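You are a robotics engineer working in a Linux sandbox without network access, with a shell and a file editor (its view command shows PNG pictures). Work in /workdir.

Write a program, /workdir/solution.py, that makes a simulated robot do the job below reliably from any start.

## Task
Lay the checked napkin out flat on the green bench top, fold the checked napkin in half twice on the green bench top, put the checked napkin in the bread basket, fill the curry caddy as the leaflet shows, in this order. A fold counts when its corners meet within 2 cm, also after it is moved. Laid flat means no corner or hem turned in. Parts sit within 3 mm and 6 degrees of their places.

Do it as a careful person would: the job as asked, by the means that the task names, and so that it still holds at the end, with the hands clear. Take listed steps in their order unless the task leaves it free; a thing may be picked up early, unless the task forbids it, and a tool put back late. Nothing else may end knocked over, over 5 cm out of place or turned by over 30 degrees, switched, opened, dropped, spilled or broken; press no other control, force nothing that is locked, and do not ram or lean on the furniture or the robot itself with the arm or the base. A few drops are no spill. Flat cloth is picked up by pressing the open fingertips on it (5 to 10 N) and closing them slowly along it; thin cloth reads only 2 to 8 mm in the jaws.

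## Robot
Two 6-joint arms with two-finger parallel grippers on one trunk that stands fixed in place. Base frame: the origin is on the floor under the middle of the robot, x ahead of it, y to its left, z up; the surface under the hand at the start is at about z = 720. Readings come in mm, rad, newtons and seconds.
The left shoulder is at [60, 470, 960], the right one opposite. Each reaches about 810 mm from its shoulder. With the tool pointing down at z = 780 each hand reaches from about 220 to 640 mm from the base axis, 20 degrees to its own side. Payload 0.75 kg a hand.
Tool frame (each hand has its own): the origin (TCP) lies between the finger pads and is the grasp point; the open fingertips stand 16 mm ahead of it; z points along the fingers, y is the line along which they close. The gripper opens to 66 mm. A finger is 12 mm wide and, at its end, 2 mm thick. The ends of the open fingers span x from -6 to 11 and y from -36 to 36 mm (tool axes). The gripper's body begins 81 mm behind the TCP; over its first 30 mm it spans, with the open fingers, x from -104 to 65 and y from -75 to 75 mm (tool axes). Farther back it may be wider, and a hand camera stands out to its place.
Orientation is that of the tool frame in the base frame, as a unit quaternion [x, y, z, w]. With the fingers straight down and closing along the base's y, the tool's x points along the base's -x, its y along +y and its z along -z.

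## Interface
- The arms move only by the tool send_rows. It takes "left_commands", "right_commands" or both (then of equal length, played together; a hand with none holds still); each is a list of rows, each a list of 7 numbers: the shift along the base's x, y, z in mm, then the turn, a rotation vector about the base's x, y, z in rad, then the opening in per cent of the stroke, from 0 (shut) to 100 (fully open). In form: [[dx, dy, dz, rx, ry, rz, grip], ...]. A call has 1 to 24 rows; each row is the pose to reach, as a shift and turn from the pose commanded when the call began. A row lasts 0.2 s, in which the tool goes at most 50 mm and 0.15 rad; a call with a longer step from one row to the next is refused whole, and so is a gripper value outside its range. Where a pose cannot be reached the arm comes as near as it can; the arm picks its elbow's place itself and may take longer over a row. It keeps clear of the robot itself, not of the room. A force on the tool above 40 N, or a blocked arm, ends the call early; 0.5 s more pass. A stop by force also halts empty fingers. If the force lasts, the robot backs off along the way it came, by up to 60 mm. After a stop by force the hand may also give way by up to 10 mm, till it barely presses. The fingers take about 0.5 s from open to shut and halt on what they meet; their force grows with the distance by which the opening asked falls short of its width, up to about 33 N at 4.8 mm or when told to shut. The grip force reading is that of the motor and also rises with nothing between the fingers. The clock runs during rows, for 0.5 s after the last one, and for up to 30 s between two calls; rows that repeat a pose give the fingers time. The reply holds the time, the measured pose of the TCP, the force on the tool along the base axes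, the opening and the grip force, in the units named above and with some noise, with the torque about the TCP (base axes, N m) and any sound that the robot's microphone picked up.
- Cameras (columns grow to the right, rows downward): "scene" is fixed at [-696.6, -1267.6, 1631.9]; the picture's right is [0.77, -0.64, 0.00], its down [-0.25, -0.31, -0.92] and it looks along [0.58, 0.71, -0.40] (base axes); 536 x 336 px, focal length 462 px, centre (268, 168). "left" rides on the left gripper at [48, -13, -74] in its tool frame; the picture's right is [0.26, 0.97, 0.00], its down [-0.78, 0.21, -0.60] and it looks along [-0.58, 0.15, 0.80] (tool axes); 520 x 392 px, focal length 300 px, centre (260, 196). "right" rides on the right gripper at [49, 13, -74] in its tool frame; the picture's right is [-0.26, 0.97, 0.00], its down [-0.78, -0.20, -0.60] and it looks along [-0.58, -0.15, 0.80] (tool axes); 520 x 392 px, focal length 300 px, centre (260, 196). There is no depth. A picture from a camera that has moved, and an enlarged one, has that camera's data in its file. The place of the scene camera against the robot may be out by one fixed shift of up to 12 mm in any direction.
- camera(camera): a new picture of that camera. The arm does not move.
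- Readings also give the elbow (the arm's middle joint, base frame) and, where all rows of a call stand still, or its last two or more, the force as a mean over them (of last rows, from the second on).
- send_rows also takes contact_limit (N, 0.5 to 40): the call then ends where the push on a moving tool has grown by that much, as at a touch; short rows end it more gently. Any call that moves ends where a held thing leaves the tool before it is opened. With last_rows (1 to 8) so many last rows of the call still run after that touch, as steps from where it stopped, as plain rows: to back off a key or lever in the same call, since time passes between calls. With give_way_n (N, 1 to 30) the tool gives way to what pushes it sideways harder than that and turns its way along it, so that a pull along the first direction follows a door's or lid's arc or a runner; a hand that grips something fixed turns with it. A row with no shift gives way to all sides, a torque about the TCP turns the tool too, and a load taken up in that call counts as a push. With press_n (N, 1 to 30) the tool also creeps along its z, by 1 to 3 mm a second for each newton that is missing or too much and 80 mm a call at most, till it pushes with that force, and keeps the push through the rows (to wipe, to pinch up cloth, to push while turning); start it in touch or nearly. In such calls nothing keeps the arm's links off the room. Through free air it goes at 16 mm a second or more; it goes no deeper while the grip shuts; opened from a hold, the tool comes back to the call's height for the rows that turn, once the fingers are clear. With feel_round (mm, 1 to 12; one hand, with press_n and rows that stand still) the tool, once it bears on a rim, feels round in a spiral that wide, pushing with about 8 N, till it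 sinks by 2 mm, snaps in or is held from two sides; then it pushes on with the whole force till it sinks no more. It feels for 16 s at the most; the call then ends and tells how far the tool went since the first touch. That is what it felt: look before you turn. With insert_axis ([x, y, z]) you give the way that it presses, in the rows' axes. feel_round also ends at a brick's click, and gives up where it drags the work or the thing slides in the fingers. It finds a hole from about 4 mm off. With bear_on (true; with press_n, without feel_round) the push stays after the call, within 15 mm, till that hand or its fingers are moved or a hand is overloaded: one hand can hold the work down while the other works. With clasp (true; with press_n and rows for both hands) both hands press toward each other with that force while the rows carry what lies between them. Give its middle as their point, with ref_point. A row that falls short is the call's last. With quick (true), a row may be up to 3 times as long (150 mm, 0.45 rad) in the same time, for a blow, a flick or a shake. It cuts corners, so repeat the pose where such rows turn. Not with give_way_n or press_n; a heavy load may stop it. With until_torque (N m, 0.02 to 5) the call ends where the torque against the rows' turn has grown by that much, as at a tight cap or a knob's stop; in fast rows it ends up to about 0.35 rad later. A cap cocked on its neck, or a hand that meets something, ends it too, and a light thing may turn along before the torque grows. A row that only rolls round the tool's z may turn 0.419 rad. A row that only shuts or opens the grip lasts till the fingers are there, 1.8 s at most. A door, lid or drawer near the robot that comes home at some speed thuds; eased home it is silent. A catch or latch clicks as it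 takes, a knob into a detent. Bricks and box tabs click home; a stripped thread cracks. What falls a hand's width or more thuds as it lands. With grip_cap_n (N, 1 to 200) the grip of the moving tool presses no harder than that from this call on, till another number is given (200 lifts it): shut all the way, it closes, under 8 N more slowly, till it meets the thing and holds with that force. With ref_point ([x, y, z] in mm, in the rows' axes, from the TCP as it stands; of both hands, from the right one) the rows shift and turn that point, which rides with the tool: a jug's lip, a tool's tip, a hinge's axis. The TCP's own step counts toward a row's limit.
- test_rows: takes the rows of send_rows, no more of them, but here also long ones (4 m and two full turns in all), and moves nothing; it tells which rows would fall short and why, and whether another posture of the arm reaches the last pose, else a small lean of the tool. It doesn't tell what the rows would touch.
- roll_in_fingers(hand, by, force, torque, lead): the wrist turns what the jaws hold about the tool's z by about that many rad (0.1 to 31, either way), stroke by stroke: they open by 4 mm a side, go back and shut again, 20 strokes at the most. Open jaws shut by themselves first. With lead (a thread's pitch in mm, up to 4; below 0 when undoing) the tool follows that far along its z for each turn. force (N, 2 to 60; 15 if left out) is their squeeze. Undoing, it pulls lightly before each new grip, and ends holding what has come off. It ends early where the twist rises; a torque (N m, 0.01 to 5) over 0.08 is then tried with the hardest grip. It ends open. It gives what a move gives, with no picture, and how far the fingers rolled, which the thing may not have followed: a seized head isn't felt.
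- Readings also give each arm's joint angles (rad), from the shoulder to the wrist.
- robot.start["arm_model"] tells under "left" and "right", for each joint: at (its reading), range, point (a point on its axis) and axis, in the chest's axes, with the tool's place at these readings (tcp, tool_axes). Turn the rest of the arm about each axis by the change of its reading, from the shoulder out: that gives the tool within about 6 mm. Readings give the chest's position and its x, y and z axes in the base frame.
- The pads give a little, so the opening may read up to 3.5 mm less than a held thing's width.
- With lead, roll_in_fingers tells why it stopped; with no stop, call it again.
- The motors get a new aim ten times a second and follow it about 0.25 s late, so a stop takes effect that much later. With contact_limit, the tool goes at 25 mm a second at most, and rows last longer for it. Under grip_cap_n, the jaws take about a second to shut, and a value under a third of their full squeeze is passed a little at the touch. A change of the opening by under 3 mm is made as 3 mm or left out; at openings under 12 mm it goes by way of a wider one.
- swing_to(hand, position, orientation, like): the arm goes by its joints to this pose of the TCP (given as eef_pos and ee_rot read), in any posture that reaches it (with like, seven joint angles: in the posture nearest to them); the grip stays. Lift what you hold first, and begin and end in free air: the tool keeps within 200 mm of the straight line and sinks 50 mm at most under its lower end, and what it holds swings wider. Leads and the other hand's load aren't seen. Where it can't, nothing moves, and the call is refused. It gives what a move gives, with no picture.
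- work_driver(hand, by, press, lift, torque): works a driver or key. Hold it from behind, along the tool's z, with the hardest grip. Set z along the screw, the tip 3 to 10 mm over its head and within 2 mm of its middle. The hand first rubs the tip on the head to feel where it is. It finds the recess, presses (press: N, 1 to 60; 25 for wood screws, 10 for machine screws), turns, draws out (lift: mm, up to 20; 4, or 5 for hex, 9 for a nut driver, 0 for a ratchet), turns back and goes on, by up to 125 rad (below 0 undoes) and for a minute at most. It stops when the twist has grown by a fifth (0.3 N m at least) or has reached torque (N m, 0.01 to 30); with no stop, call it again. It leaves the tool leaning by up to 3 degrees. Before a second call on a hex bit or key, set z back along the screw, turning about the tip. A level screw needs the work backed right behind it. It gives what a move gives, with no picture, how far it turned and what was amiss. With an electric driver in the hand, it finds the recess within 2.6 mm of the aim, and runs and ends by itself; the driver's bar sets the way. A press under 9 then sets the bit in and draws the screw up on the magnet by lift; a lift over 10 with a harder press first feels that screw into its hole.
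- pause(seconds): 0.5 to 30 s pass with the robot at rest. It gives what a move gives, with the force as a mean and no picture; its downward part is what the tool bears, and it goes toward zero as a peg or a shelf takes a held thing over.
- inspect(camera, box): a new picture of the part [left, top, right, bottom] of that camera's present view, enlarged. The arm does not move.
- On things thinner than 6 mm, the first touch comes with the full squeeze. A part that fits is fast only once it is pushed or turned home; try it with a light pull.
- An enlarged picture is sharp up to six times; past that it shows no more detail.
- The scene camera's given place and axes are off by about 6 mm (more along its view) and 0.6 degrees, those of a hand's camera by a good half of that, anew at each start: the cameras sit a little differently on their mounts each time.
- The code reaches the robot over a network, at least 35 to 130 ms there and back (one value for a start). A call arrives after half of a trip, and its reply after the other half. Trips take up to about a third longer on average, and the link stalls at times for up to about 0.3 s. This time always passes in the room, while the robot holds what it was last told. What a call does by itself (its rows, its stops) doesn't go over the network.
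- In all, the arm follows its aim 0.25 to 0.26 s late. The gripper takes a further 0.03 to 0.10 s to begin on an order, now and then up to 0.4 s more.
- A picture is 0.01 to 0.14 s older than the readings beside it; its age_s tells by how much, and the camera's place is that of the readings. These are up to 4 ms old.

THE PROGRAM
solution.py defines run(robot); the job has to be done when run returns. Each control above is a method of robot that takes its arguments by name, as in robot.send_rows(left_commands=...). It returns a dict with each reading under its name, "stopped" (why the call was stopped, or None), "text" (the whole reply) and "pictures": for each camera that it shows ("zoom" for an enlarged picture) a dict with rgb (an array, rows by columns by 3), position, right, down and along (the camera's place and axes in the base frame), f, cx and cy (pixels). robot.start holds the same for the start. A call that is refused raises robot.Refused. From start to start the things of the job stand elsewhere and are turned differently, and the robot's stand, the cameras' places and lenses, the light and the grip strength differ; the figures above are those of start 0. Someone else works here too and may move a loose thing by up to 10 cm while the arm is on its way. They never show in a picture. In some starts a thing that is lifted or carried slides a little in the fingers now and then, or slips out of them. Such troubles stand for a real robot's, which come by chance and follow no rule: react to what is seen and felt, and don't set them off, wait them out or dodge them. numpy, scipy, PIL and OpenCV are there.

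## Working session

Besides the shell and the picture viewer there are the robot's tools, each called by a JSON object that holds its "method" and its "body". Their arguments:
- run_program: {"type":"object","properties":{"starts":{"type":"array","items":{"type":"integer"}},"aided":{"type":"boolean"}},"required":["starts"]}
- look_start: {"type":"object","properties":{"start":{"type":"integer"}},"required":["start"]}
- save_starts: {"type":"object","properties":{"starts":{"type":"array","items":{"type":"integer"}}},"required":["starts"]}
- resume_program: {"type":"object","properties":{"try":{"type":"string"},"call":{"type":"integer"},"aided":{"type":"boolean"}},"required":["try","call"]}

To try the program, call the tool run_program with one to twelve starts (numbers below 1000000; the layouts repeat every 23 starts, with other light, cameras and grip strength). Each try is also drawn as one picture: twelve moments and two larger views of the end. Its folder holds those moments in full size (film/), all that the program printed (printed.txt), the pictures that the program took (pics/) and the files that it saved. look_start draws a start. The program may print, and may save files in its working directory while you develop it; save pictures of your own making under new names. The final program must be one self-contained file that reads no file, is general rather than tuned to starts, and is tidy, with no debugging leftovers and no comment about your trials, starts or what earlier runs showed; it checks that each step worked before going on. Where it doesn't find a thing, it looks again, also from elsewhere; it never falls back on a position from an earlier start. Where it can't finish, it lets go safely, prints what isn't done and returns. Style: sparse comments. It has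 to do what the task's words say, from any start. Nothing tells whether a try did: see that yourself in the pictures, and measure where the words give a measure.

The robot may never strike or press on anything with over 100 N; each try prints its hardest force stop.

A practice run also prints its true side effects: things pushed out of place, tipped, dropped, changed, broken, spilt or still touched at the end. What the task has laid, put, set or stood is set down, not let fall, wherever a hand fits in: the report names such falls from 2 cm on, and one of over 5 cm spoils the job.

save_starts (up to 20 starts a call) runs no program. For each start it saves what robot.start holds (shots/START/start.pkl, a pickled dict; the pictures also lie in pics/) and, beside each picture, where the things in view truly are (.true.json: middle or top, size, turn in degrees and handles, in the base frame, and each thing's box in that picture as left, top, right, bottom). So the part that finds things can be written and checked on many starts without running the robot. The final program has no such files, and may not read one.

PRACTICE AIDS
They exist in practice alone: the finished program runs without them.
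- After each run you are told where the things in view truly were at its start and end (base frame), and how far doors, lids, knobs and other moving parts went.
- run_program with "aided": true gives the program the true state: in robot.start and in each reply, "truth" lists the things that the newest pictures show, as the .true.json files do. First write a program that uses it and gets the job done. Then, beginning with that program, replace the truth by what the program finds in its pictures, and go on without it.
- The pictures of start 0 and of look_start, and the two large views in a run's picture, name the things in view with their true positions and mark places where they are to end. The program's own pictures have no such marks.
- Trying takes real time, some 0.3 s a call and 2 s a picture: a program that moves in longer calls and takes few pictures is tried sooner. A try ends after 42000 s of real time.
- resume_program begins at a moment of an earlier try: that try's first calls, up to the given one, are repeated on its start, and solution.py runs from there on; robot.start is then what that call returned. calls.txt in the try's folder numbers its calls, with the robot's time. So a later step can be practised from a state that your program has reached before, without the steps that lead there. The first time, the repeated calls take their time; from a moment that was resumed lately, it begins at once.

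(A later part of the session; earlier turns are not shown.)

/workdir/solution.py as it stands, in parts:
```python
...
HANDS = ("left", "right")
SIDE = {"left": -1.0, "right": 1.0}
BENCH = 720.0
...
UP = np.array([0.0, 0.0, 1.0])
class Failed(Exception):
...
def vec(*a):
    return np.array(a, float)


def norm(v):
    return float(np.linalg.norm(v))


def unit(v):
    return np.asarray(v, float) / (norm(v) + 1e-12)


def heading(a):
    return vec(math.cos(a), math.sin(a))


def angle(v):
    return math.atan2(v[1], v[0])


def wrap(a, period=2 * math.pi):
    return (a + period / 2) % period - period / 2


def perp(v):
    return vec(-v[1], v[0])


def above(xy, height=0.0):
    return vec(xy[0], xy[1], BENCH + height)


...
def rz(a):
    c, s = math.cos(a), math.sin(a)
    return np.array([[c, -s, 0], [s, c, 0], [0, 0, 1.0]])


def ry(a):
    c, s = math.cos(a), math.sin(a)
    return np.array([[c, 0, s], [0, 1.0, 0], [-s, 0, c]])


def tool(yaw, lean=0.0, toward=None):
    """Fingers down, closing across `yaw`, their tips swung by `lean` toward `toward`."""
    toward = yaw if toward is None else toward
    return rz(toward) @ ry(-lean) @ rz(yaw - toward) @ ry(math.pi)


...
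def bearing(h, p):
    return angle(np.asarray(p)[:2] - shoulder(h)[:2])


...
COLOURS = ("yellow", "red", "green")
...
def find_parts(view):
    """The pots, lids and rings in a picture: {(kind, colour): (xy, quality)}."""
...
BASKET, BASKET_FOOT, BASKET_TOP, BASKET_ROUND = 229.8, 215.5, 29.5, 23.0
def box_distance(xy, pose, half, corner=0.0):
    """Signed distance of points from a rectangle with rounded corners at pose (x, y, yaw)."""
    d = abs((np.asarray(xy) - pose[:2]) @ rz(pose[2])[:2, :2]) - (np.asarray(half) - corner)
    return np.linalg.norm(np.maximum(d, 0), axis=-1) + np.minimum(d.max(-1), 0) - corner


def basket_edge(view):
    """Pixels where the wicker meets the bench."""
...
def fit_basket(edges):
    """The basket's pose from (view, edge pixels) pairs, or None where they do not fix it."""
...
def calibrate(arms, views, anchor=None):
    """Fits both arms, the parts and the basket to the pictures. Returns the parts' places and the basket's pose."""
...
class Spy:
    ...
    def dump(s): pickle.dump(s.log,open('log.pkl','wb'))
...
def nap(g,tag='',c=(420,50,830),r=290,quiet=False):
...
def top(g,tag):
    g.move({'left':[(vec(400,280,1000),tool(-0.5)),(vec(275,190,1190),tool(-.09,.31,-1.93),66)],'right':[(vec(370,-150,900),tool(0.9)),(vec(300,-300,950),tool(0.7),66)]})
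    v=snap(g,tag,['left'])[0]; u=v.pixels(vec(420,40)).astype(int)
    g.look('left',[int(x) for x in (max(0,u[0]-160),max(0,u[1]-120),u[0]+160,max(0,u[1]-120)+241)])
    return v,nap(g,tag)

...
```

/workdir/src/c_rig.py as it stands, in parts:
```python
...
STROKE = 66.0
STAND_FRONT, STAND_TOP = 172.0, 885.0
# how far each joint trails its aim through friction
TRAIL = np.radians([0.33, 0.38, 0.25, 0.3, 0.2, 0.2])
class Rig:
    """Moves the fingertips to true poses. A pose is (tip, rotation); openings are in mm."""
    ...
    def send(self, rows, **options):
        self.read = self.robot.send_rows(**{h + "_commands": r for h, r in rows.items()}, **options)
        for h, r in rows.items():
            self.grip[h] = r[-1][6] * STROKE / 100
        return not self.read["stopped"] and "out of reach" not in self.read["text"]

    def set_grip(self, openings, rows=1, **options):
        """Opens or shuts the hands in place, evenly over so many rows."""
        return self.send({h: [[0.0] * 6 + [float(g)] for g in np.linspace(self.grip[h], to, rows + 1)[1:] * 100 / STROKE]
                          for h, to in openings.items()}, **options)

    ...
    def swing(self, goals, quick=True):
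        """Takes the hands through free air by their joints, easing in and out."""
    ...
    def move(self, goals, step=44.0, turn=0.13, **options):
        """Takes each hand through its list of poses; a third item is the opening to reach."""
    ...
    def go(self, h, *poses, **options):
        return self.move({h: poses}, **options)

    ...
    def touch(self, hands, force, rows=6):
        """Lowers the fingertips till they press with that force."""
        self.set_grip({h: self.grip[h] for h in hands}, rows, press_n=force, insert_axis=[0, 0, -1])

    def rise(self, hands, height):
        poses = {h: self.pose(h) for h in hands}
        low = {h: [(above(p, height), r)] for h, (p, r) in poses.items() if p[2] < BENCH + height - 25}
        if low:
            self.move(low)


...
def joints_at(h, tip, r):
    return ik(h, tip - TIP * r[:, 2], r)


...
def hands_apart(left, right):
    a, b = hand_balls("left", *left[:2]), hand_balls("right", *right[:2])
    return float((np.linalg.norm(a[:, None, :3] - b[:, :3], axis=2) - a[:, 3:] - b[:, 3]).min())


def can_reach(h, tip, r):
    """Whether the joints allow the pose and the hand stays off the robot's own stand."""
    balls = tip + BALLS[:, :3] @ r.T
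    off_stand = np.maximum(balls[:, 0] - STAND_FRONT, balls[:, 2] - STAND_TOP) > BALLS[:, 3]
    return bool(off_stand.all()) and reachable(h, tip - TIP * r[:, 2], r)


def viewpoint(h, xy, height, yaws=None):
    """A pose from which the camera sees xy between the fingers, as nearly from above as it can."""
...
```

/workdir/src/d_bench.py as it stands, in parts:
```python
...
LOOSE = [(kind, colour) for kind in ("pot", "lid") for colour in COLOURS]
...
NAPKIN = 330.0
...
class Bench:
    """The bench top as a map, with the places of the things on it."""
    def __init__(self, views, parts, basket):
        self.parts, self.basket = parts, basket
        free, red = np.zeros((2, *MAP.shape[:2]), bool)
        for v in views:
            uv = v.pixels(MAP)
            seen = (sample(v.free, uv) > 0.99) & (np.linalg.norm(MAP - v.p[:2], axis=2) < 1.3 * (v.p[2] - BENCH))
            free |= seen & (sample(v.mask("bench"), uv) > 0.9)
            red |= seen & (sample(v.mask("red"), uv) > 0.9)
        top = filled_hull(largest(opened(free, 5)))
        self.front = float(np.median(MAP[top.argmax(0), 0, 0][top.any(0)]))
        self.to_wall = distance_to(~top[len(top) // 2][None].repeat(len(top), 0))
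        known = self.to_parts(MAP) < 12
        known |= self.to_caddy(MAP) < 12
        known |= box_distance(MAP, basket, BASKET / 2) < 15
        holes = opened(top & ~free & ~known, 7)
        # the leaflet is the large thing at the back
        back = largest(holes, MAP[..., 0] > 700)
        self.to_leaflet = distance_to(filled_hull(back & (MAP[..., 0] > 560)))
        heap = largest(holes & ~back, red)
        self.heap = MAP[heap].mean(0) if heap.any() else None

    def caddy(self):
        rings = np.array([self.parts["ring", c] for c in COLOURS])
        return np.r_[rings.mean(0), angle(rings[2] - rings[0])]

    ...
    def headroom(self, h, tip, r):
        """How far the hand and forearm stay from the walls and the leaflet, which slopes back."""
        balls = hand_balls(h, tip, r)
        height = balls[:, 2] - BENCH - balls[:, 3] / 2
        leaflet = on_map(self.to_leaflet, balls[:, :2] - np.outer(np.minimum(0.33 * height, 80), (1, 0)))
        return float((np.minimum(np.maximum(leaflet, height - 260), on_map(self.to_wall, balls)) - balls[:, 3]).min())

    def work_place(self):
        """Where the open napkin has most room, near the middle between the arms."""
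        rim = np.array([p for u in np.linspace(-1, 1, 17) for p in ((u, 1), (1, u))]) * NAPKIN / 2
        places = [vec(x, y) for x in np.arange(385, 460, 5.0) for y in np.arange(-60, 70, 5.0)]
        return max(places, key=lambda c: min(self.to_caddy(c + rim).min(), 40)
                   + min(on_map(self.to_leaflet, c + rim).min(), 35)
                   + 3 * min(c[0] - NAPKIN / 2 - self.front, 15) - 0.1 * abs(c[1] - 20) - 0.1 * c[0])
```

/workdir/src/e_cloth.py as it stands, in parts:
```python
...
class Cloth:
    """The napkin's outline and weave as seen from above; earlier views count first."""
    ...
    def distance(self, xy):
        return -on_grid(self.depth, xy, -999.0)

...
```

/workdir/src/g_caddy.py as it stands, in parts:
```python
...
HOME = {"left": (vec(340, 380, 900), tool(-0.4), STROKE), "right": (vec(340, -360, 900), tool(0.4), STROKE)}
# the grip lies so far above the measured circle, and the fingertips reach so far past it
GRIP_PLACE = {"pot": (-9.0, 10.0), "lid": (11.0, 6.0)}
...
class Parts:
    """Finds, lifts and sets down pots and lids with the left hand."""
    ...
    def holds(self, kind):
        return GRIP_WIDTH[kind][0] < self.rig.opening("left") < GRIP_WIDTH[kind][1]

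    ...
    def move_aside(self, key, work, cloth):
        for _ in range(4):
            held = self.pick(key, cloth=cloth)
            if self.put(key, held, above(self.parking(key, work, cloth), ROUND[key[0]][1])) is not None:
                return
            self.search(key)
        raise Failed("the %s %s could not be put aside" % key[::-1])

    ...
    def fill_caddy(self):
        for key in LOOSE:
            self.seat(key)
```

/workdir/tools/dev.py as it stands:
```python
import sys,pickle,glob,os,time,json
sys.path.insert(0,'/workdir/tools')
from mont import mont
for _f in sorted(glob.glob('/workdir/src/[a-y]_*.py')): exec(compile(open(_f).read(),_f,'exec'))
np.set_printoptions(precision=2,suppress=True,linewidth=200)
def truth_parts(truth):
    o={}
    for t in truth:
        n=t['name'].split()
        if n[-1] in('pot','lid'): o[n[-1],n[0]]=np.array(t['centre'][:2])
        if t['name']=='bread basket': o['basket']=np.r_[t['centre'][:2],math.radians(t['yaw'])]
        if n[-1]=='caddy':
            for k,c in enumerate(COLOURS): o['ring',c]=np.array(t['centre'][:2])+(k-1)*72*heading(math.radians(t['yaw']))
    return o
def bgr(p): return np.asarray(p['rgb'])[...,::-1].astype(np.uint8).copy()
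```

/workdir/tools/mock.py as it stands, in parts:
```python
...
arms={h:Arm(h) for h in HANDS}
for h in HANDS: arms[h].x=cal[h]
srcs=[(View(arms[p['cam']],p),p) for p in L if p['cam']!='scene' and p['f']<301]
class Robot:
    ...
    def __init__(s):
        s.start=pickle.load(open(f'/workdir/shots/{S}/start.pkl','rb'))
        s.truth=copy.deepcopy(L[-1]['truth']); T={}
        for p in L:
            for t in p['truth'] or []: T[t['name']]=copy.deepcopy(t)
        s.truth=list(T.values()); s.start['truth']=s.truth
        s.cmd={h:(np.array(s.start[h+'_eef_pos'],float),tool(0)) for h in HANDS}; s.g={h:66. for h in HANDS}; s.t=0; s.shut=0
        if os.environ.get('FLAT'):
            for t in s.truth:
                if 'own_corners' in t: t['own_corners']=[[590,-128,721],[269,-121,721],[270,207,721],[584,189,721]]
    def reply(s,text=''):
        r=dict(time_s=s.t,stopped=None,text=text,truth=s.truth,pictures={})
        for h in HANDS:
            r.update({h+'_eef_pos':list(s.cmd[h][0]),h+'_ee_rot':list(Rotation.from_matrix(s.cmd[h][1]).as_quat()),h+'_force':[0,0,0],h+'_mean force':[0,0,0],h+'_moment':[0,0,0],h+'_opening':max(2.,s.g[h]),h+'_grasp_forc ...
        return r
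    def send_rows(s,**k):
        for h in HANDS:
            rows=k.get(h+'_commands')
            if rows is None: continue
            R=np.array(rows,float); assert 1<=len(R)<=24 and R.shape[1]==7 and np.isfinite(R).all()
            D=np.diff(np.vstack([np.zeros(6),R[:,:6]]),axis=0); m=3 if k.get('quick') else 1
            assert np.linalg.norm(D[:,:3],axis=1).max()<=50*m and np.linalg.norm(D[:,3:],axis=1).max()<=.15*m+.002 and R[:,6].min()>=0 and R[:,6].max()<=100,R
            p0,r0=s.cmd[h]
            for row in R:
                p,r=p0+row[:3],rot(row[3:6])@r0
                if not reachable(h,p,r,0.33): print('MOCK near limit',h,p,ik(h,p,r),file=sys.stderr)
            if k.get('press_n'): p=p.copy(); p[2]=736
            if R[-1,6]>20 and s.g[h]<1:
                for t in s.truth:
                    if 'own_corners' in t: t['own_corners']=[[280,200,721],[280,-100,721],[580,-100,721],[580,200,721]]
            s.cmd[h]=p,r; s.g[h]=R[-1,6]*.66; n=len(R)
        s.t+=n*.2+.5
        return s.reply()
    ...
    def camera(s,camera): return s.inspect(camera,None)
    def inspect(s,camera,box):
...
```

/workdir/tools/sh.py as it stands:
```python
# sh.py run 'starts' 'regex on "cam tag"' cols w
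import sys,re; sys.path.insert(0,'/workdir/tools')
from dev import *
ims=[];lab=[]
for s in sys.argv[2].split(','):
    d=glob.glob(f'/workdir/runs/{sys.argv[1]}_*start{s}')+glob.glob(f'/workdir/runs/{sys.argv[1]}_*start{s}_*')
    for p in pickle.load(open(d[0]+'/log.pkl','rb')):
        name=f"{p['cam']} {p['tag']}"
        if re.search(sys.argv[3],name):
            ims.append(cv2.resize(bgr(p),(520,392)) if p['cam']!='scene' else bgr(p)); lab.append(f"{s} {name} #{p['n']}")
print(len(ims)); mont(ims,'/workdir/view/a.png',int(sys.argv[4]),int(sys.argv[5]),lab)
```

View /workdir/view/a.png

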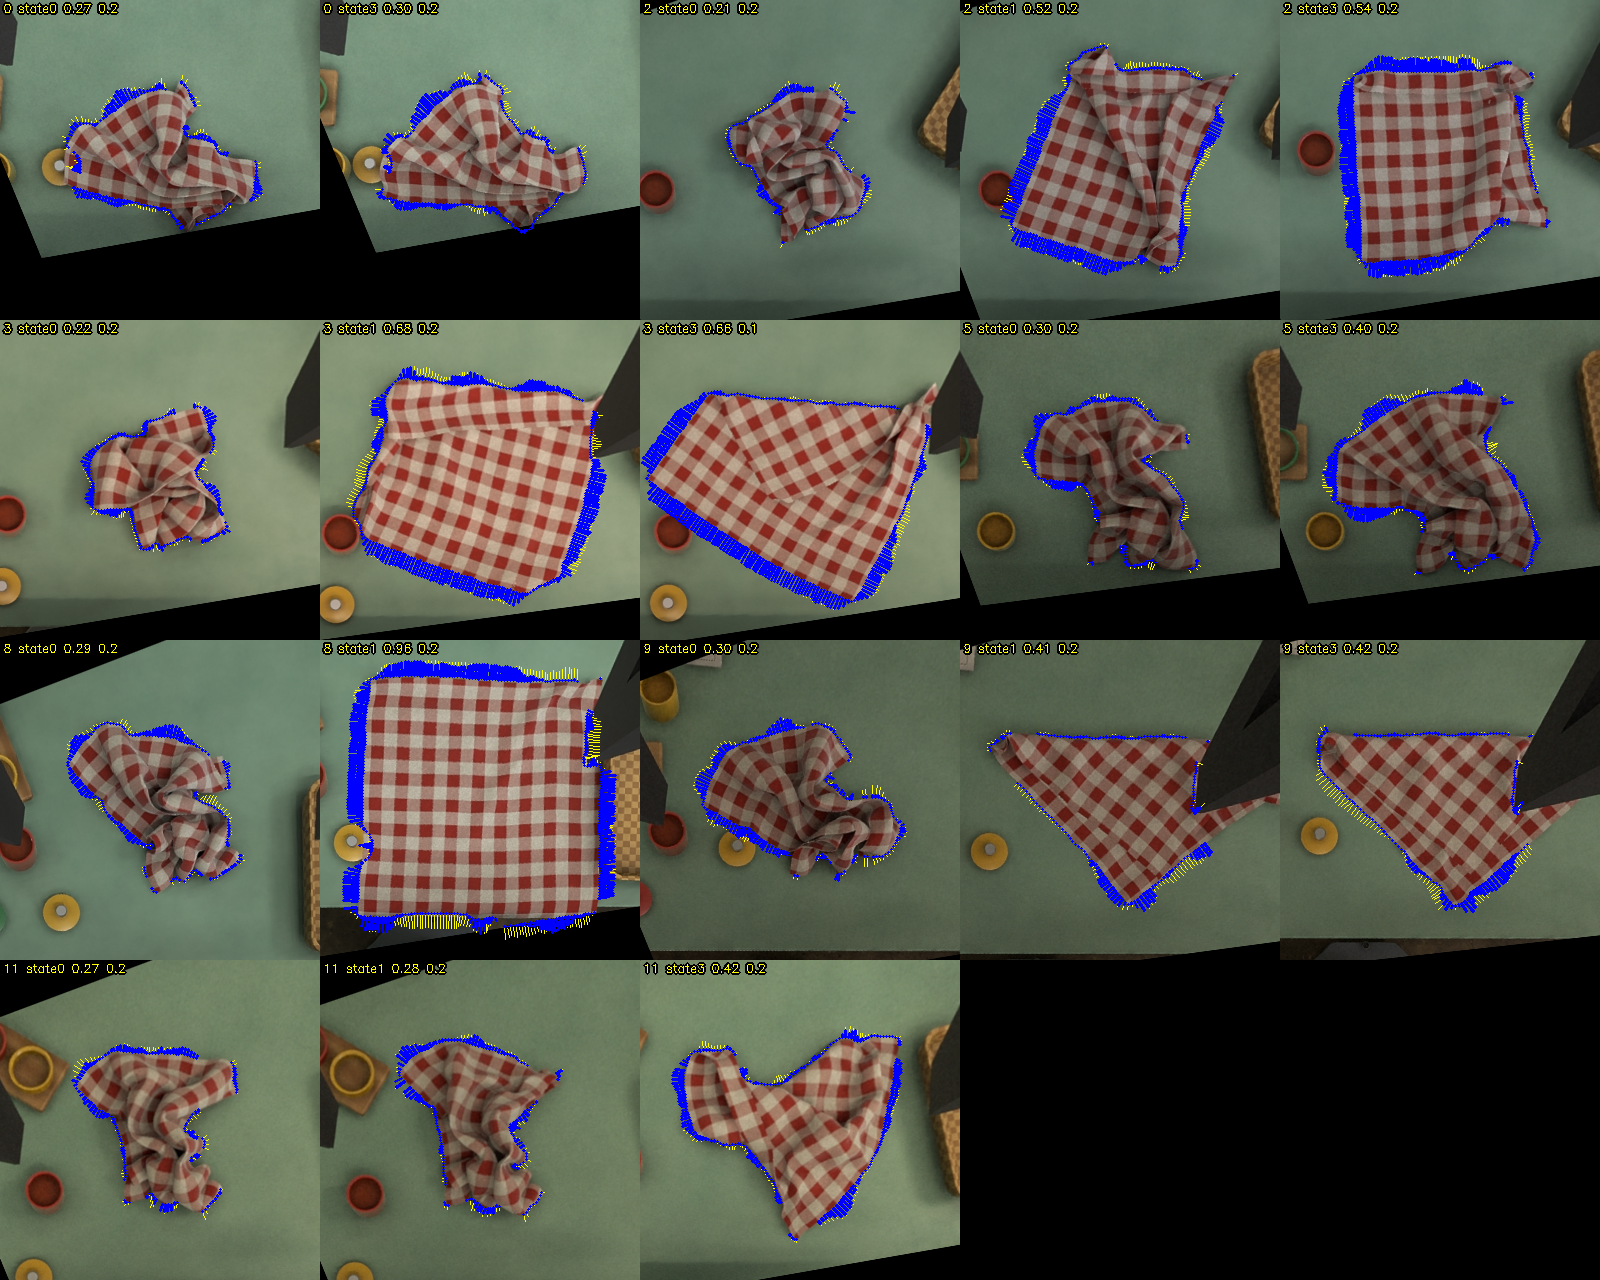

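```bash
cd /workdir && python3 - <<'E'
s=open('src/d_bench.py').read()
s=s.replace("[top.any(0)]))\n","[top.any(0)])) + 8\n")
s=s.replace("np.arange(385, 460, 5.0)","np.arange(380, 460, 5.0)").replace("c + rim).min(), 35)","c + rim).min(), 18)").replace("self.front, 15)","self.front, 12)")
open('src/d_bench.py','w').write(s)
s=open('src/g_caddy.py').read()
line=s[s.index("HOME = "):s.index("# the grip lies")]
s=s.replace(line,"")
open('src/f_parts.py','w').write(s)
import os; os.remove('src/g_caddy.py')
s=open('src/c_rig.py').read()
s=s.replace("# how far each joint trails",line+"# how far each joint trails")
s=s.replace('''    def rise(self, hands, height):''','''    def home(self, hands=HANDS):
        self.rise(HANDS, 125)
        away = {h: HOME[h] for h in hands if norm(self.pose(h)[0] - HOME[h][0]) > 30}
        if away:
            self.swing(away)

    def rise(self, hands, height):''')
open('src/c_rig.py','w').write(s)
E
cat > src/g_basket.py <<'E'


# ---------------------------------------------------------------- the basket

BASKET_WALL = 108.0


class Basket:
    """Slides the basket with the right hand, to make room for the napkin and back again."""

    def __init__(self, rig, bench):
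        self.rig, self.bench = rig, bench
        self.moved = np.zeros(3)

    def find(self):
        rig, last = self.rig, self.bench.basket
        rig.rise(HANDS, 125)
        edges = []
        for shift in ((0, 0), (0, -110), (0, 110), (100, 0), (-100, 0)):
            rig.swing({"right": viewpoint("right", last[:2] + shift, 430)})
            view = rig.look("right")
            edges.append((view, basket_edge(view)))
            pose = fit_basket(edges)
            if pose is not None:
                self.bench.basket = np.r_[pose[:2], last[2] + wrap(pose[2] - last[2], math.pi / 2)]
                return self.bench.basket
        raise Failed("the basket was not found")

    def wall_grip(self, start, goal, cloth):
        """A function from the basket's pose to the hand's, for the handiest place on its wall."""
        def grip(side, along, flip, lean):
            def pose(at, height):
                out = heading(at[2] + side)
                xy = at[:2] + out * BASKET_WALL + perp(out) * along
                return above(xy, height), tool(at[2] + side + flip, lean)
            return pose

        options = []
        for side, along, flip, lean in itertools.product(
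                np.arange(4) * math.pi / 2, (0, -45, 45), (math.pi / 2, -math.pi / 2), (0, 0.25, -0.25)):
            pose = grip(side, along, flip, lean)
            ends = [pose(at, z) for at in (start, goal) for z in (12, 100)]
            turn = max(abs(joints_at("right", *p)[5]) for p in ends)
            if turn < 2.2 and all(can_reach("right", *p) for p in ends):
                room = min(float(cloth.distance(ends[0][0][:2])), 45, self.bench.headroom("right", *ends[2]))
                options.append((room - 0.15 * abs(along) - 30 * abs(lean) - 3 * turn, len(options), pose))
        if not options:
            raise Failed("the basket is out of reach")
        return max(options)[2]

    def slide(self, goal, cloth):
        rig = self.rig
        for _ in range(4):
            start = self.find()
            if norm((goal - start)[:2]) < 15 and abs(goal[2] - start[2]) < 0.14:
                return
            pose = self.wall_grip(start, goal, cloth)
            rig.swing({"right": (*pose(start, 100), 50)})
            rig.go("right", pose(start, 48))
            if rig.go("right", pose(start, 25), pose(start, 13), step=12):
                rig.set_grip({"right": 0}, grip_cap_n=15)
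                if rig.opening("right") > 2:
                    rig.go("right", *[pose(start + (goal - start) * t, 15) for t in (0.25, 0.5, 0.75, 1, 1)], step=20)
                    self.moved += goal - start
                rig.set_grip({"right": 30})
        raise Failed("the basket could not be slid to its place")

    def make_room(self, work, cloth):
        start = self.bench.basket
        edge = work[1] - NAPKIN / 2
        if start[1] + BASKET / 2 * (abs(math.cos(start[2])) + abs(math.sin(start[2]))) - 8 > edge - 35:
            self.place = self.find()
            x, y, yaw = self.place
            self.slide(vec(x, min(y, edge - 50 - BASKET / 2), yaw - wrap(yaw, math.pi / 2)), cloth)

    def put_back(self, cloth):
        if self.moved.any():
            self.slide(self.place, cloth)
            self.moved[:] = 0
E
cat > src/h_napkin.py <<'E'


# ---------------------------------------------------------------- handling the napkin

# how much cloth stands in the jaws on each side of a pinch
RIDGE = 21.0
LEANS = sorted(np.arange(-0.3, 0.56, 0.05), key=abs)
DOWN = {"insert_axis": [0, 0, -1]}


class Slipped(Exception):
    pass


def cloth_pose(h, xy, height, facing, lean=0.0, tilt=0.0):
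    """Jaws closing along `facing`; tilt swings the tips that way, lean swings them toward the other hand."""
    return above(xy, height), rz(facing) @ ry(-tilt) @ tool(SIDE[h] * math.pi / 2, lean)


def leans_for(spots):
    """The least leans at which the hands reach their spots (xy, facing) and stay clear of each other."""
    def fits(h, lean):
        return all(can_reach(h, *cloth_pose(h, spots[h][0], z, spots[h][1], lean)) for z in (0, 70))

    leans = {h: next((a for a in LEANS if fits(h, a)), None) for h in spots}
    if None in leans.values():
        return None
    while len(spots) == 2 and hands_apart(*[cloth_pose(h, spots[h][0], 0, spots[h][1], leans[h]) for h in HANDS]) < 22:
        free = [h for h in HANDS if leans[h] < 0.53 and fits(h, leans[h] + 0.05)]
        if not free:
            return None
        leans[min(free, key=leans.get)] += 0.05
    return leans


class Hold:
    """The hands that hold the napkin, side by side and moved as one."""

    def __init__(self, rig, leans, gap=0.0):
        self.rig, self.leans, self.gap = rig, leans, gap

    def poses(self, middle, height, facing=0.0, tilt=0.0):
        out = {}
        for h, lean in self.leans.items():
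            xy = middle - SIDE[h] * perp(heading(facing)) * self.gap / 2
            changes = sorted(itertools.product(np.arange(-0.8, 0.81, 0.05), np.arange(0, 0.6, 0.1)),
                             key=lambda c: abs(c[0] - tilt) + 2 * c[1])
            poses = (cloth_pose(h, xy, height, facing, lean + more, a) for a, more in [(tilt, 0)] + changes)
            out[h] = next((p for p in poses if can_reach(h, *p)), cloth_pose(h, xy, height, facing, lean, tilt))
        return out

    def check(self):
        if min(self.rig.opening(h) for h in self.leans) < 0.7:
            raise Slipped

    def carry(self, *stops, **options):
        """Goes through stops of (middle, height, facing, tilt)."""
        poses = [self.poses(*stop) for stop in stops]
        arrived = self.rig.move({h: [p[h] for p in poses] for h in self.leans}, **options)
        self.check()
        return arrived

    def span(self):
        return norm(self.rig.pose("left")[0] - self.rig.pose("right")[0])

    def stretch(self, middle, height):
        """Draws the hands apart till the cloth between them is taut."""
        self.gap += 8
        self.carry((middle, height))
        if self.span() > self.gap - 6:
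            self.gap = max(self.gap, 330.0)
            self.carry((middle, height), step=5, contact_limit=5)
        self.gap = self.span() - 4


class Napkin:
    def __init__(self, rig, bench, parts, basket):
        self.rig, self.bench, self.parts, self.basket = rig, bench, parts, basket
        self.work = bench.work_place()
        self.chance = np.random.default_rng(0)

    def look(self, xy=None):
        """Sees the napkin from above, from more than one place if a finger hides part of it."""
        rig, bench = self.rig, self.bench
        xy = self.work if xy is None else xy
        rig.rise(HANDS, 100)
        views, cloth = [], None
        for shift in ((0, 0), (0, 200), (0, -150)):
            aim = xy + shift if cloth is None or not cloth.found else (cloth.hidden + cloth.middle) / 2
            goals = {"left": viewpoint("left", aim, 590, (1.6, 1.3)), "right": HOME["right"]}
            if not rig.swing(goals):
                rig.home()
                rig.swing(goals)
            whole = rig.look("left")
            bench.parts.update({k: f[0] for k, f in find_parts(whole).items()
                                if k[0] != "ring" and norm(f[0] - bench.parts.get(k, 9999)) > 20})
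            views += [rig.look("left", [100, 72, 420, 313] @ np.eye(4, dtype=int) - [20, 0, 20, 0]), whole]
            cloth = Cloth(views, bench)
            if cloth.found and cloth.hidden is None:
                break
        if not cloth.found:
            raise Failed("the napkin was not found")
        return cloth

    def pinch(self, spots, leans):
        """Presses the open fingertips on the cloth at each spot (xy, facing), closes them slowly and lifts."""
        rig = self.rig

        def at(height, apart=0.0):
            middle = np.mean([s[0] for s in spots.values()], 0)
            return {h: (*cloth_pose(h, xy + unit(xy - middle) * apart, height, facing, leans[h]), PINCH)
                    for h, (xy, facing) in spots.items()}

        ready = {h: p if can_reach(h, *p[:2]) else at(90)[h] for h, p in at(110, 35).items()}
        if not rig.swing(ready):
            rig.home()
            rig.swing(ready)
        rig.move({h: [at(60)[h], at(35)[h]] for h in spots})
        rig.move({h: [at(16)[h], at(7)[h], at(3)[h]] for h in spots})
        rig.touch(spots, 7)
        closing = [[0.0] * 6 + [w * 100 / STROKE] for w in (50, 38, 26, 14, 0)]
        for _ in range(2):
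            if rig.send({h: closing for h in spots}, press_n=7, grip_cap_n=200, **DOWN):
                break
            closing = closing[-1:]
        rig.move({h: [(*at(40)[h][:2], 0)] for h in spots}, step=20)
        if min(rig.opening(h) for h in spots) < 0.7:
            raise Slipped

    def drop(self):
        """Lowers whatever cloth the hands still hold and lets it go."""
        rig = self.rig
        holding = [h for h in HANDS if rig.grip[h] < 10 and rig.opening(h) > 0.7]
        if holding:
            poses = {h: rig.pose(h) for h in HANDS}
            rig.move({h: [(above(p, 12 if h in holding else max(p[2] - BENCH - 400, 60)), r)]
                      for h, (p, r) in poses.items() if rig.grip[h] < 10}, step=30)
        rig.set_grip({h: max(rig.grip[h], 45) for h in HANDS})

    # ------------------------------------------------------------ making room

    def in_the_way(self, cloth):
        parts = self.bench.parts
        return [k for k in LOOSE if k in parts and
                (box_distance(parts[k], np.r_[self.work, 0], NAPKIN / 2) < 65 or cloth.distance(parts[k]) < 45)]

    def pull(self, cloth, goal):
        """Draws the napkin along the bench by its middle."""
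        xy = GRID.reshape(-1, 2)[np.argmax(np.minimum(cloth.depth, 50) - 0.1 * np.linalg.norm(GRID - goal, axis=2))]
        goal = xy + goal - cloth.middle
        h = "left" if xy[1] + goal[1] > 0 else "right"
        facing = bearing(h, xy) - SIDE[h] * math.pi / 2
        leans = leans_for({h: (xy, facing)})
        if leans is None:
            raise Failed("the napkin is out of reach")
        try:
            self.pinch({h: (xy, facing)}, leans)
            Hold(self.rig, leans).carry((goal, 35, facing), step=25)
        except Slipped:
            pass
        self.drop()

    def make_room(self, cloth):
        """Clears the work place of pots and lids, first drawing the napkin off any that it touches or hides."""
        parts = self.bench.parts
        for turn in range(5):
            missing = [k for k in LOOSE if k not in parts]
            touching = [parts[k] for k in LOOSE if k in parts and cloth.distance(parts[k]) < 33]
            if (missing or touching) and turn < 2:
                away = unit(cloth.middle - np.mean(touching, 0)) if touching else vec(0.4, -0.9)
                self.pull(cloth, np.clip(cloth.middle + 90 * away, self.work - 60, self.work + 60))
            elif self.in_the_way(cloth):
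                self.rig.home(["right"])
                for key in self.in_the_way(cloth):
                    self.parts.move_aside(key, self.work, cloth)
            else:
                break
            cloth = self.look()
        return cloth

    # ------------------------------------------------------------ laying it flat

    def hem_spots(self, cloth, laid_toward, whim):
        """Two spots to lift the napkin by: far apart on one hem, with little cloth outside the line between them."""
        edge, inward, flat, hem = cloth.holds()
        spot = edge + HEM_INSET * inward
        i, j = [k.ravel() for k in np.indices((len(edge),) * 2)]
        line = spot[i] - spot[j]
        gap = np.linalg.norm(line, axis=1)
        keep = (gap > 115) & (gap < 330) & (line[:, 1] > -0.4 * gap)
        i, j, gap, ahead = i[keep], j[keep], gap[keep], line[keep, ::-1] * vec(1, -1) / gap[keep, None]
        square = [(inward[k] * ahead).sum(1) for k in (i, j)]
        keep = (square[0] * square[1] > 0) & (np.minimum(abs(square[0]), abs(square[1])) > 0.45)
        i, j, gap, ahead, out = i[keep], j[keep], gap[keep], ahead[keep], -np.sign(square[0][keep])
        points = cloth.points[::1 + len(cloth.points) // 250]
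        outside = ((points @ ahead.T - (spot[i] * ahead).sum(1)) * out > HEM_INSET + 6).mean(0)
        worth = (0.3 + hem + 0.2 * flat) * np.exp(whim * np.cos(np.arctan2(*inward.T) + self.chance.uniform(0, 7)))
        score = gap ** 1.5 * np.sqrt(worth[i] * worth[j] * abs(square[0] * square[1])[keep]) * (1 - 3 * outside)
        score *= 1 - 0.35 * (ahead[:, 0] * out * laid_toward > 0.7)
        failed = set()
        for k in np.argsort(-score):
            spots = {h: (spot[n], angle(-inward[n] * out[k])) for h, n in zip(HANDS, (i[k], j[k]))}
            tried = [("left", i[k], out[k]), ("right", j[k], out[k]), (i[k] // 3, j[k] // 3)]
            if score[k] < 0 or len(failed) > 400:
                break
            if failed.intersection(tried):
                continue
            alone = [t for t in tried[:2] if not leans_for({t[0]: spots[t[0]]})]
            leans = None if alone else leans_for(spots)
            if leans and all(self.bench.headroom(h, *cloth_pose(h, s[0], 0, s[1], leans[h])) > 8 for h, s in spots.items()):
                return spots, leans, out[k]
            failed.update(alone or tried[2:])
        return None

    def spread(self, spots, leans, way):
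        """Lifts the napkin by two spots, lets it hang taut and lays it down ahead (way 1) or toward the robot."""
        rig = self.rig
        self.pinch(spots, leans)
        left, right = spots["left"][0], spots["right"][0]
        middle, facing = (left + right) / 2, angle(-perp(left - right))
        hold = Hold(rig, leans, norm(left - right))
        hang = vec(350, self.work[1])
        hold.carry(*[(middle + (hang - middle) * t, z, facing * (1 - t)) for t, z in ((0.1, 130), (0.45, 230), (0.8, 300), (1, 330))], step=36)
        hold.stretch(hang, 330)
        hold.leans = leans_for({h: (p[0][:2], 0.0) for h, p in hold.poses(hang, 0).items()}) or leans
        ahead = vec(way, 0)
        end = self.work + ahead * (NAPKIN / 2 - HEM_INSET - RIDGE - 12)
        run = min(315.0, end[0] - 215) if way > 0 else 290.0
        hold.carry((end - ahead * run, 315), step=32)
        hold.carry(*[(end - ahead * run * t, z) for t, z in ((0.9, 278), (0.72, 232), (0.12, 50), (-0.04, 30))], step=26)
        hold.carry((end + ahead * 12, 28), (end, 7), step=11)
        rig.touch(HANDS, 3, 4)
        opening = [[*(ahead * (w / 2 + 8)), 0, 0, 0, 0, w * 100 / STROKE] for w in (14, 26, 38, 50, 50)]
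        rig.send({h: opening for h in HANDS}, press_n=3, **DOWN)

    def is_flat(self, cloth):
        box = cloth.box()
        sides = np.linalg.norm(box - np.roll(box, 1, 0), axis=1)
        return bool(cloth.area > 0.92 and sides.min() > NAPKIN - 16 and (cloth.distance(box) < 15).all())

    def lay_flat(self, cloth):
        way = 0
        for turn in range(14):
            if self.is_flat(cloth):
                return cloth
            if self.in_the_way(cloth):
                cloth = self.make_room(cloth)
            plan = self.hem_spots(cloth, way, min(0.08 * turn, 0.5))
            try:
                if plan:
                    self.spread(*plan)
                    way = plan[2]
                else:
                    self.pull(cloth, self.work)
            except Slipped:
                self.drop()
            cloth = self.look()
        raise Failed("the napkin does not lie flat")

    # ------------------------------------------------------------ folding

    def lay_folded(self, hold, end, facing=0.0):
        """Lays down the halves that hang from the jaws, drawing back against `facing` to end, and lets go."""
        rig, ahead = self.rig, heading(facing)
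        hold.carry((end + ahead * 165, 162, facing, 0.1), step=26)
        hold.carry(*[(end + ahead * d, z, facing, tilt) for d, z, tilt in
                     ((150, 148, 0.15), (115, 122, 0.25), (22, 32, 0.45), (0, 12, 0.5))], step=20)
        rig.set_grip({h: 22 for h in hold.leans})
        poses = {h: rig.pose(h) for h in hold.leans}
        rig.move({h: [(p - 35 * r[:, 2], r), (p - 35 * r[:, 2] + 60 * UP, r)] for h, (p, r) in poses.items()}, step=22)

    def fold(self, cloth, hands):
        """Lifts the napkin along its middle line, so that the halves hang together, and lays it down."""
        corners = cloth.corners()
        sides = [corners[1] - corners[0] + corners[2] - corners[3], corners[3] - corners[0] + corners[2] - corners[1]]
        if len(hands) == 2:
            gap, facing = 240.0, wrap(angle(sides[0]), math.pi / 2)
        else:
            gap, facing = 0.0, wrap(angle(max(sides, key=norm)) - 1.0, math.pi) + 1.0
        middle = corners.mean(0)
        spots = {h: (middle - SIDE[h] * perp(heading(facing)) * gap / 2, facing) for h in hands}
        leans = leans_for(spots)
        if leans is None:
            raise Slipped
        self.pinch(spots, leans)
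        hold = Hold(self.rig, leans, gap)
        end = vec(max(335, self.bench.front + 60), self.work[1] if gap else max(self.work[1], 50))
        hold.carry((middle, 110, facing), (middle, 175, facing), ((middle + end + vec(165, 0)) / 2, 175, facing / 2), step=24)
        self.lay_folded(hold, end)
        return self.look()
E
sed -i 's/rig.look("left", \[100, 72, 420, 313\] @ np.eye(4, dtype=int) - \[20, 0, 20, 0\])/rig.look("left", [80, 75, 400, 316])/' src/h_napkin.py
cat > src/z_main.py <<'E'


# ---------------------------------------------------------------- the job

# fingertips and attitude of each hand for the first look round
SURVEY = ((((300, 450, 1085), 0, -0.35), ((300, -220, 1085), 0.5, -0.15)),
          (((400, 480, 1005), 0.9, -0.3), ((335, 25, 1065), 1.2, 0.45)),
          (((300, 330, 1045), -0.5, -0.25), ((280, -40, 965), 0.6, 0.1)),
          (((280, 440, 1135), -0.2, -0.2), ((276, -138, 1195), 1.73, 0.2, 0.06)),
          (((275, 190, 1190), -0.09, 0.31, -1.93), ((350, -300, 1085), 0.9, -0.3)),
          (((388, 75, 1230), 1.24, 0.92, -1.62), ((330, -330, 985), 0.2, -0.3)))


def survey(rig):
    """Looks over the bench with both hands and fits the arms to the pictures."""
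    views = [rig.look(h) for h in HANDS]
    for shift in ((0, 0, 0), (30, 50, -40), (20, -50, -60)):
        for stop in SURVEY:
            rig.swing({h: (vec(*s[0]) + shift, tool(*s[1:]), STROKE) for h, s in zip(HANDS, stop)})
            views += [rig.look(h) for h in HANDS]
        parts, basket = calibrate(rig.arms, views)
        if basket is not None and all(("ring", c) in parts for c in COLOURS):
            return Bench(views, parts, basket)
    raise Failed("the basket or the caddy was not found")


def run(robot):
    rig = Rig(robot)
E
cat > exp/trace.py <<'E'

import sys, os, pickle, time
START = int(os.getcwd().split('start')[-1].split('_')[0]) if 'start' in os.getcwd() else -1
class Tee:
    def __init__(s): s.f=open('log.txt','w')
    def write(s,x): s.f.write(x); s.f.flush()
    def flush(s): pass
np.set_printoptions(precision=1,suppress=True,linewidth=250)
STACK=[]
class Spy:
    def __init__(s,robot): s.r=robot; s.start=robot.start; s.Refused=robot.Refused; s.log=[]; s.n=0; s.tag=''; s.truth=robot.start.get('truth'); s.t=robot.start.get('time_s',0); s.T={}; s.fmax=0; s.times=[]; s.t0=time.time()
    def __getattr__(s,name):
        def call(**k):
            t0=time.time(); r=getattr(s.r,name)(**k); s.n+=1
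            s.times.append((s.n,name,'.'.join(STACK[-2:]),r.get('time_s',s.t)-s.t,time.time()-t0)); s.t=r.get('time_s',s.t)
            if r.get('truth'): s.truth=r['truth']; s.T.update({t['name']:t for t in s.truth})
            for p in (r.get('pictures') or {}).values():
                p=dict(p); rgb=p.pop('rgb'); p['jpg']=cv2.imencode('.png',np.asarray(rgb,np.uint8))[1]
                p.update(cam=k.get('camera'),truth=r.get('truth'),tag=s.tag or '.'.join(STACK[-2:]),n=s.n,t=s.t); s.log.append(p)
            if name=='send_rows':
                extra=[l[:150] for l in r['text'].split('\n') if l and not l.startswith(('time_s','left_','right_','chest','left joints','right joints','stops so far','head pan'))]
                if extra: print('   ! call',s.n,'t=%.1f'%s.t,'.'.join(STACK[-2:]),extra)
            return r
        return call
G={}
def brief(x):
    if isinstance(x,Cloth): return 'Cloth(%.2f)'%x.area
    if isinstance(x,dict): return '{'+' '.join(f'{brief(k)}:{brief(v)}' for k,v in x.items())+'}'
    if isinstance(x,(tuple,list)): return '('+' '.join(map(brief,x))+')'
    if isinstance(x,(float,np.floating)): return '%.2f'%x
    if isinstance(x,np.ndarray): return str(x) if x.size<5 else 'M'
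    return str(x) if isinstance(x,(str,int,bool,np.bool_,type(None))) else '_'
def traced(cls,name,after=None,quiet=False):
    f=getattr(cls,name)
    def w(self,*a,**k):
        spy=G['spy']; STACK.append(name); n0=spy.n; r='EXC'
        try: r=f(self,*a,**k); return r
        finally:
            if not quiet: print(' '*len(STACK)+f'{name} #{n0}-{spy.n} t={spy.t:.0f}',brief(a)[:150],'->',brief(r)[:200])
            if after: after(self,a,r)
            STACK.pop()
    setattr(cls,name,w)
def napkin_truth(tag=''):
    for t in G['spy'].truth or []:
        if 'own_corners' in t:
            C=np.array(t['own_corners'],float); d=lambda i,j:int(norm(C[i]-C[j]))
            print('NAP',tag,'#%d'%G['spy'].n,(C-vec(0,0,720)).astype(int).tolist(),t['lies_open'],'top',t['top_z']-720,'sides',[d(i,i-3) for i in range(4)],'diag',d(0,2),d(1,3))
def scene(tag,c=None,r=260):
    spy=G['spy']; old,spy.tag=spy.tag,tag
    if 'scene' not in G: G['scene']=spy.start.get('pictures',{}).get('scene') or spy.camera(camera='scene')['pictures']['scene']
    p=G['scene']; X=(vec(400,30,860) if c is None else c)-p['position']; z=X@p['along']; u=p['cx']+p['f']*(X@p['right'])/z; v=p['cy']+p['f']*(X@p['down'])/z; k=p['f']*r/z
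    spy.inspect(camera='scene',box=[int(x) for x in (max(0,u-k*1.33),max(0,v-k),min(536,u+k*1.33),min(336,v+k))]); spy.tag=old; napkin_truth(tag)
def snap(tag,hands=HANDS):
    spy=G['spy']; old,spy.tag=spy.tag,tag
    for h in hands: spy.camera(camera=h)
    spy.tag=old
def show(tag,hands=HANDS):
    g=G['rig']; print('   ',tag,*[f"{h[0]} {g.pose(h)[0]-vec(0,0,720)} F{np.array(g.read.get(h+'_mean force',g.read[h+'_force']))} o{g.opening(h)}" for h in hands])
def part_truth(key):
    for n,t in G['spy'].T.items():
        w=n.split()
        if (w[-1],w[0])==tuple(key): return np.r_[t['centre'][:2],t['centre'][2]-720]
def save_state():
    g=G['rig']; pickle.dump(dict(x={h:g.arms[h].x for h in HANDS},bench=G['bench'].__dict__ if 'bench' in G else None,extra=G.get('extra')),open('state.pkl','wb'))
def load_state(rig,path):
    S=pickle.load(open(path,'rb')); b=Bench.__new__(Bench); b.__dict__=S['bench']
    for h in HANDS: rig.arms[h].x=S['x'][h]
    G['bench']=b; G['extra']=S.get('extra'); return b
def run(robot):
    sys.stdout=Tee(); G['spy']=Spy(robot); G['rig']=rig=Rig(G['spy'])
    try: body(rig)
    except Exception:
        import traceback; traceback.print_exc(file=sys.stdout); print('EXCEPTION',file=sys.stderr)
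    save_state(); pickle.dump(G['spy'].log,open('log.pkl','wb')); pickle.dump(G['spy'].times,open('times.pkl','wb')); print('END t=%.0f real %.0f'%(G['spy'].t,time.time()-G['spy'].t0))
traced(Parts,'spot',lambda s,a,r:None if r is None or isinstance(r,str) or part_truth(a[0]) is None else print('      vs truth',r-vec(0,0,720)-part_truth(a[0])))
for n in ('search','pick','move_aside','seat','in_hand'): traced(Parts,n)
traced(Parts,'put',lambda s,a,r:show('put end',['left']))
traced(Parts,'let_go',quiet=True)
for n in ('find','slide'): traced(Basket,n)
traced(Napkin,'look',lambda s,a,r:(napkin_truth('look'),None if isinstance(r,str) else print('     seen',r.corners().round().astype(int).tolist(),'box',np.linalg.norm(r.box()-np.roll(r.box(),1,0),axis=1)[:2],'gaps',r.distance(r.box()))))
for n in ('pull','make_room','hem_spots','spread','lay_flat','fold','drop','lay_folded'): traced(Napkin,n)
traced(Napkin,'pinch',lambda s,a,r:(show('up',a[0]),snap('up',a[0]),napkin_truth('up')))
traced(Hold,'stretch',lambda s,a,r:(print('     gap %.0f'%s.gap),scene('hang')))
traced(Rig,'touch',lambda s,a,r:show('touch',a[0]),quiet=True)
E
cat > exp/t1.py <<'E'
def body(rig):
    G['bench']=bench=survey(rig); print('survey t=%.0f'%G['spy'].t,len(bench.parts),bench.front,bench.work_place(),bench.basket); save_state()
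    parts=Parts(rig,bench); basket=Basket(rig,bench); nap=Napkin(rig,bench,parts,basket)
    cloth=nap.look(); basket.make_room(nap.work,cloth); cloth=nap.make_room(cloth)
    basket.put_back(cloth); rig.home(['right'])
    parts.fill_caddy(); rig.home(); 
    rig.swing({'left':viewpoint('left',bench.caddy()[:2],260)}); snap('end',['left'])
E
cat > build.sh <<'E'
#!/bin/bash
# build.sh [exp file]: no argument = final program
cd /workdir
if [ -z "$1" ]; then cat src/[a-z]_*.py > solution.py; else cat src/[a-z]_*.py exp/trace.py exp/$1.py > solution.py; fi
python3 -m py_compile solution.py && wc -l solution.py
E
python3 - <<'E'
s=open('/workdir/tools/dev.py').read()
s=s.replace("[a-y]_*","[a-z]_*")
s+='''
def load(path):
    L=pickle.load(open(path,'rb'))
    for p in L:
        if 'jpg' in p: p['rgb']=cv2.imdecode(p.pop('jpg'),1)
    return L
'''
open('/workdir/tools/dev.py','w').write(s)
s=open('/workdir/tools/sh.py').read()
s=s.replace("pickle.load(open(d[0]+'/log.pkl','rb'))","load(d[0]+'/log.pkl')")
open('/workdir/tools/sh.py','w').write(s)
s=open('/workdir/tools/mock.py').read()
s=s.replace("h+'_opening':max(2.,s.g[h])","h+'_opening':max(s.width(h),s.g[h])")
s=s.replace("    def send_rows(s","    def width(s,h): return 2. if not s.cap or s.cap>100 else 8. if h=='right' else s.w\n    def send_rows(s")
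s=s.replace("s.shut=0","s.shut=0; s.cap=0; s.w=46")
s=s.replace("        for h in HANDS:\n            rows=k.get","        s.cap=k.get('grip_cap_n',s.cap)\n        if k.get('grip_cap_n')==20: s.w=46. if s.g['left']>50 else 13.\n        for h in HANDS:\n            rows=k.get")
open('/workdir/tools/mock.py','w').write(s)
E
./build.sh t1 && time python3 tools/mock.py 8; cut -c1-200 /tmp/mock_start8/log.txt | head -70
```

```text
1514 solution.py
survey t=10 9 244.0 [425.  20.] [ 389.2 -232.2    0. ]
 look #20-23 t=11 () -> Cloth(0.29)
NAP look #23 [[354, 78, 1], [396, -33, 5], [544, -14, 1], [531, 199, 1]] 0.28 top 64.0 sides [118, 149, 213, 214] diag 211 268
     seen [[362, 94], [410, -22], [602, 152], [548, 216]] box [267.4 184.4] gaps [29.7 58.7 80.9 18.7]
 find #23-25 t=13 () -> [ 389.4 -246.7    0. ]
  find #25-27 t=14 () -> [ 388.5 -247.1    0. ]
  find #33-36 t=24 () -> [ 389. -247.    0.]
  find #42-45 t=33 () -> [ 388.8 -246.9    0. ]
  find #51-54 t=42 () -> [ 389. -247.    0.]
 slide #25-60 t=49 ([ 389.4 -309.9   -0. ] Cloth(0.29)) -> EXC
Traceback (most recent call last):
  File "/workdir/solution.py", line 1494, in run
    try: body(rig)
         ~~~~^^^^^
  File "/workdir/solution.py", line 1511, in body
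    cloth=nap.look(); basket.make_room(nap.work,cloth); cloth=nap.make_room(cloth)
                      ~~~~~~~~~~~~~~~~^^^^^^^^^^^^^^^^
  File "/workdir/solution.py", line 1100, in make_room
    self.slide(vec(x, min(y, edge - 50 - BASKET / 2), yaw - wrap(yaw, math.pi / 2)), cloth)
    ~~~~~~~~~~^^^^^^^^^^^^^^^^^^^^^^^^^^^^^^^^^^^^^^^^^^^^^^^^^^^^^^^^^^^^^^^^^^^^^^^^^^^^^
  File "/workdir/solution.py", line 1460, in w
    try: r=f(self,*a,**k); return r
           ~^^^^^^^^^^^^^
  File "/workdir/solution.py", line 1092, in slide
    raise Failed("the basket could not be slid to its place")
<run_path>.Failed: the basket could not be slid to its place
END t=49 real 14EXCEPTION
mock time 48.500000000000036

real	0m14.865s
user	0m14.607s
sys	0m0.444s
```

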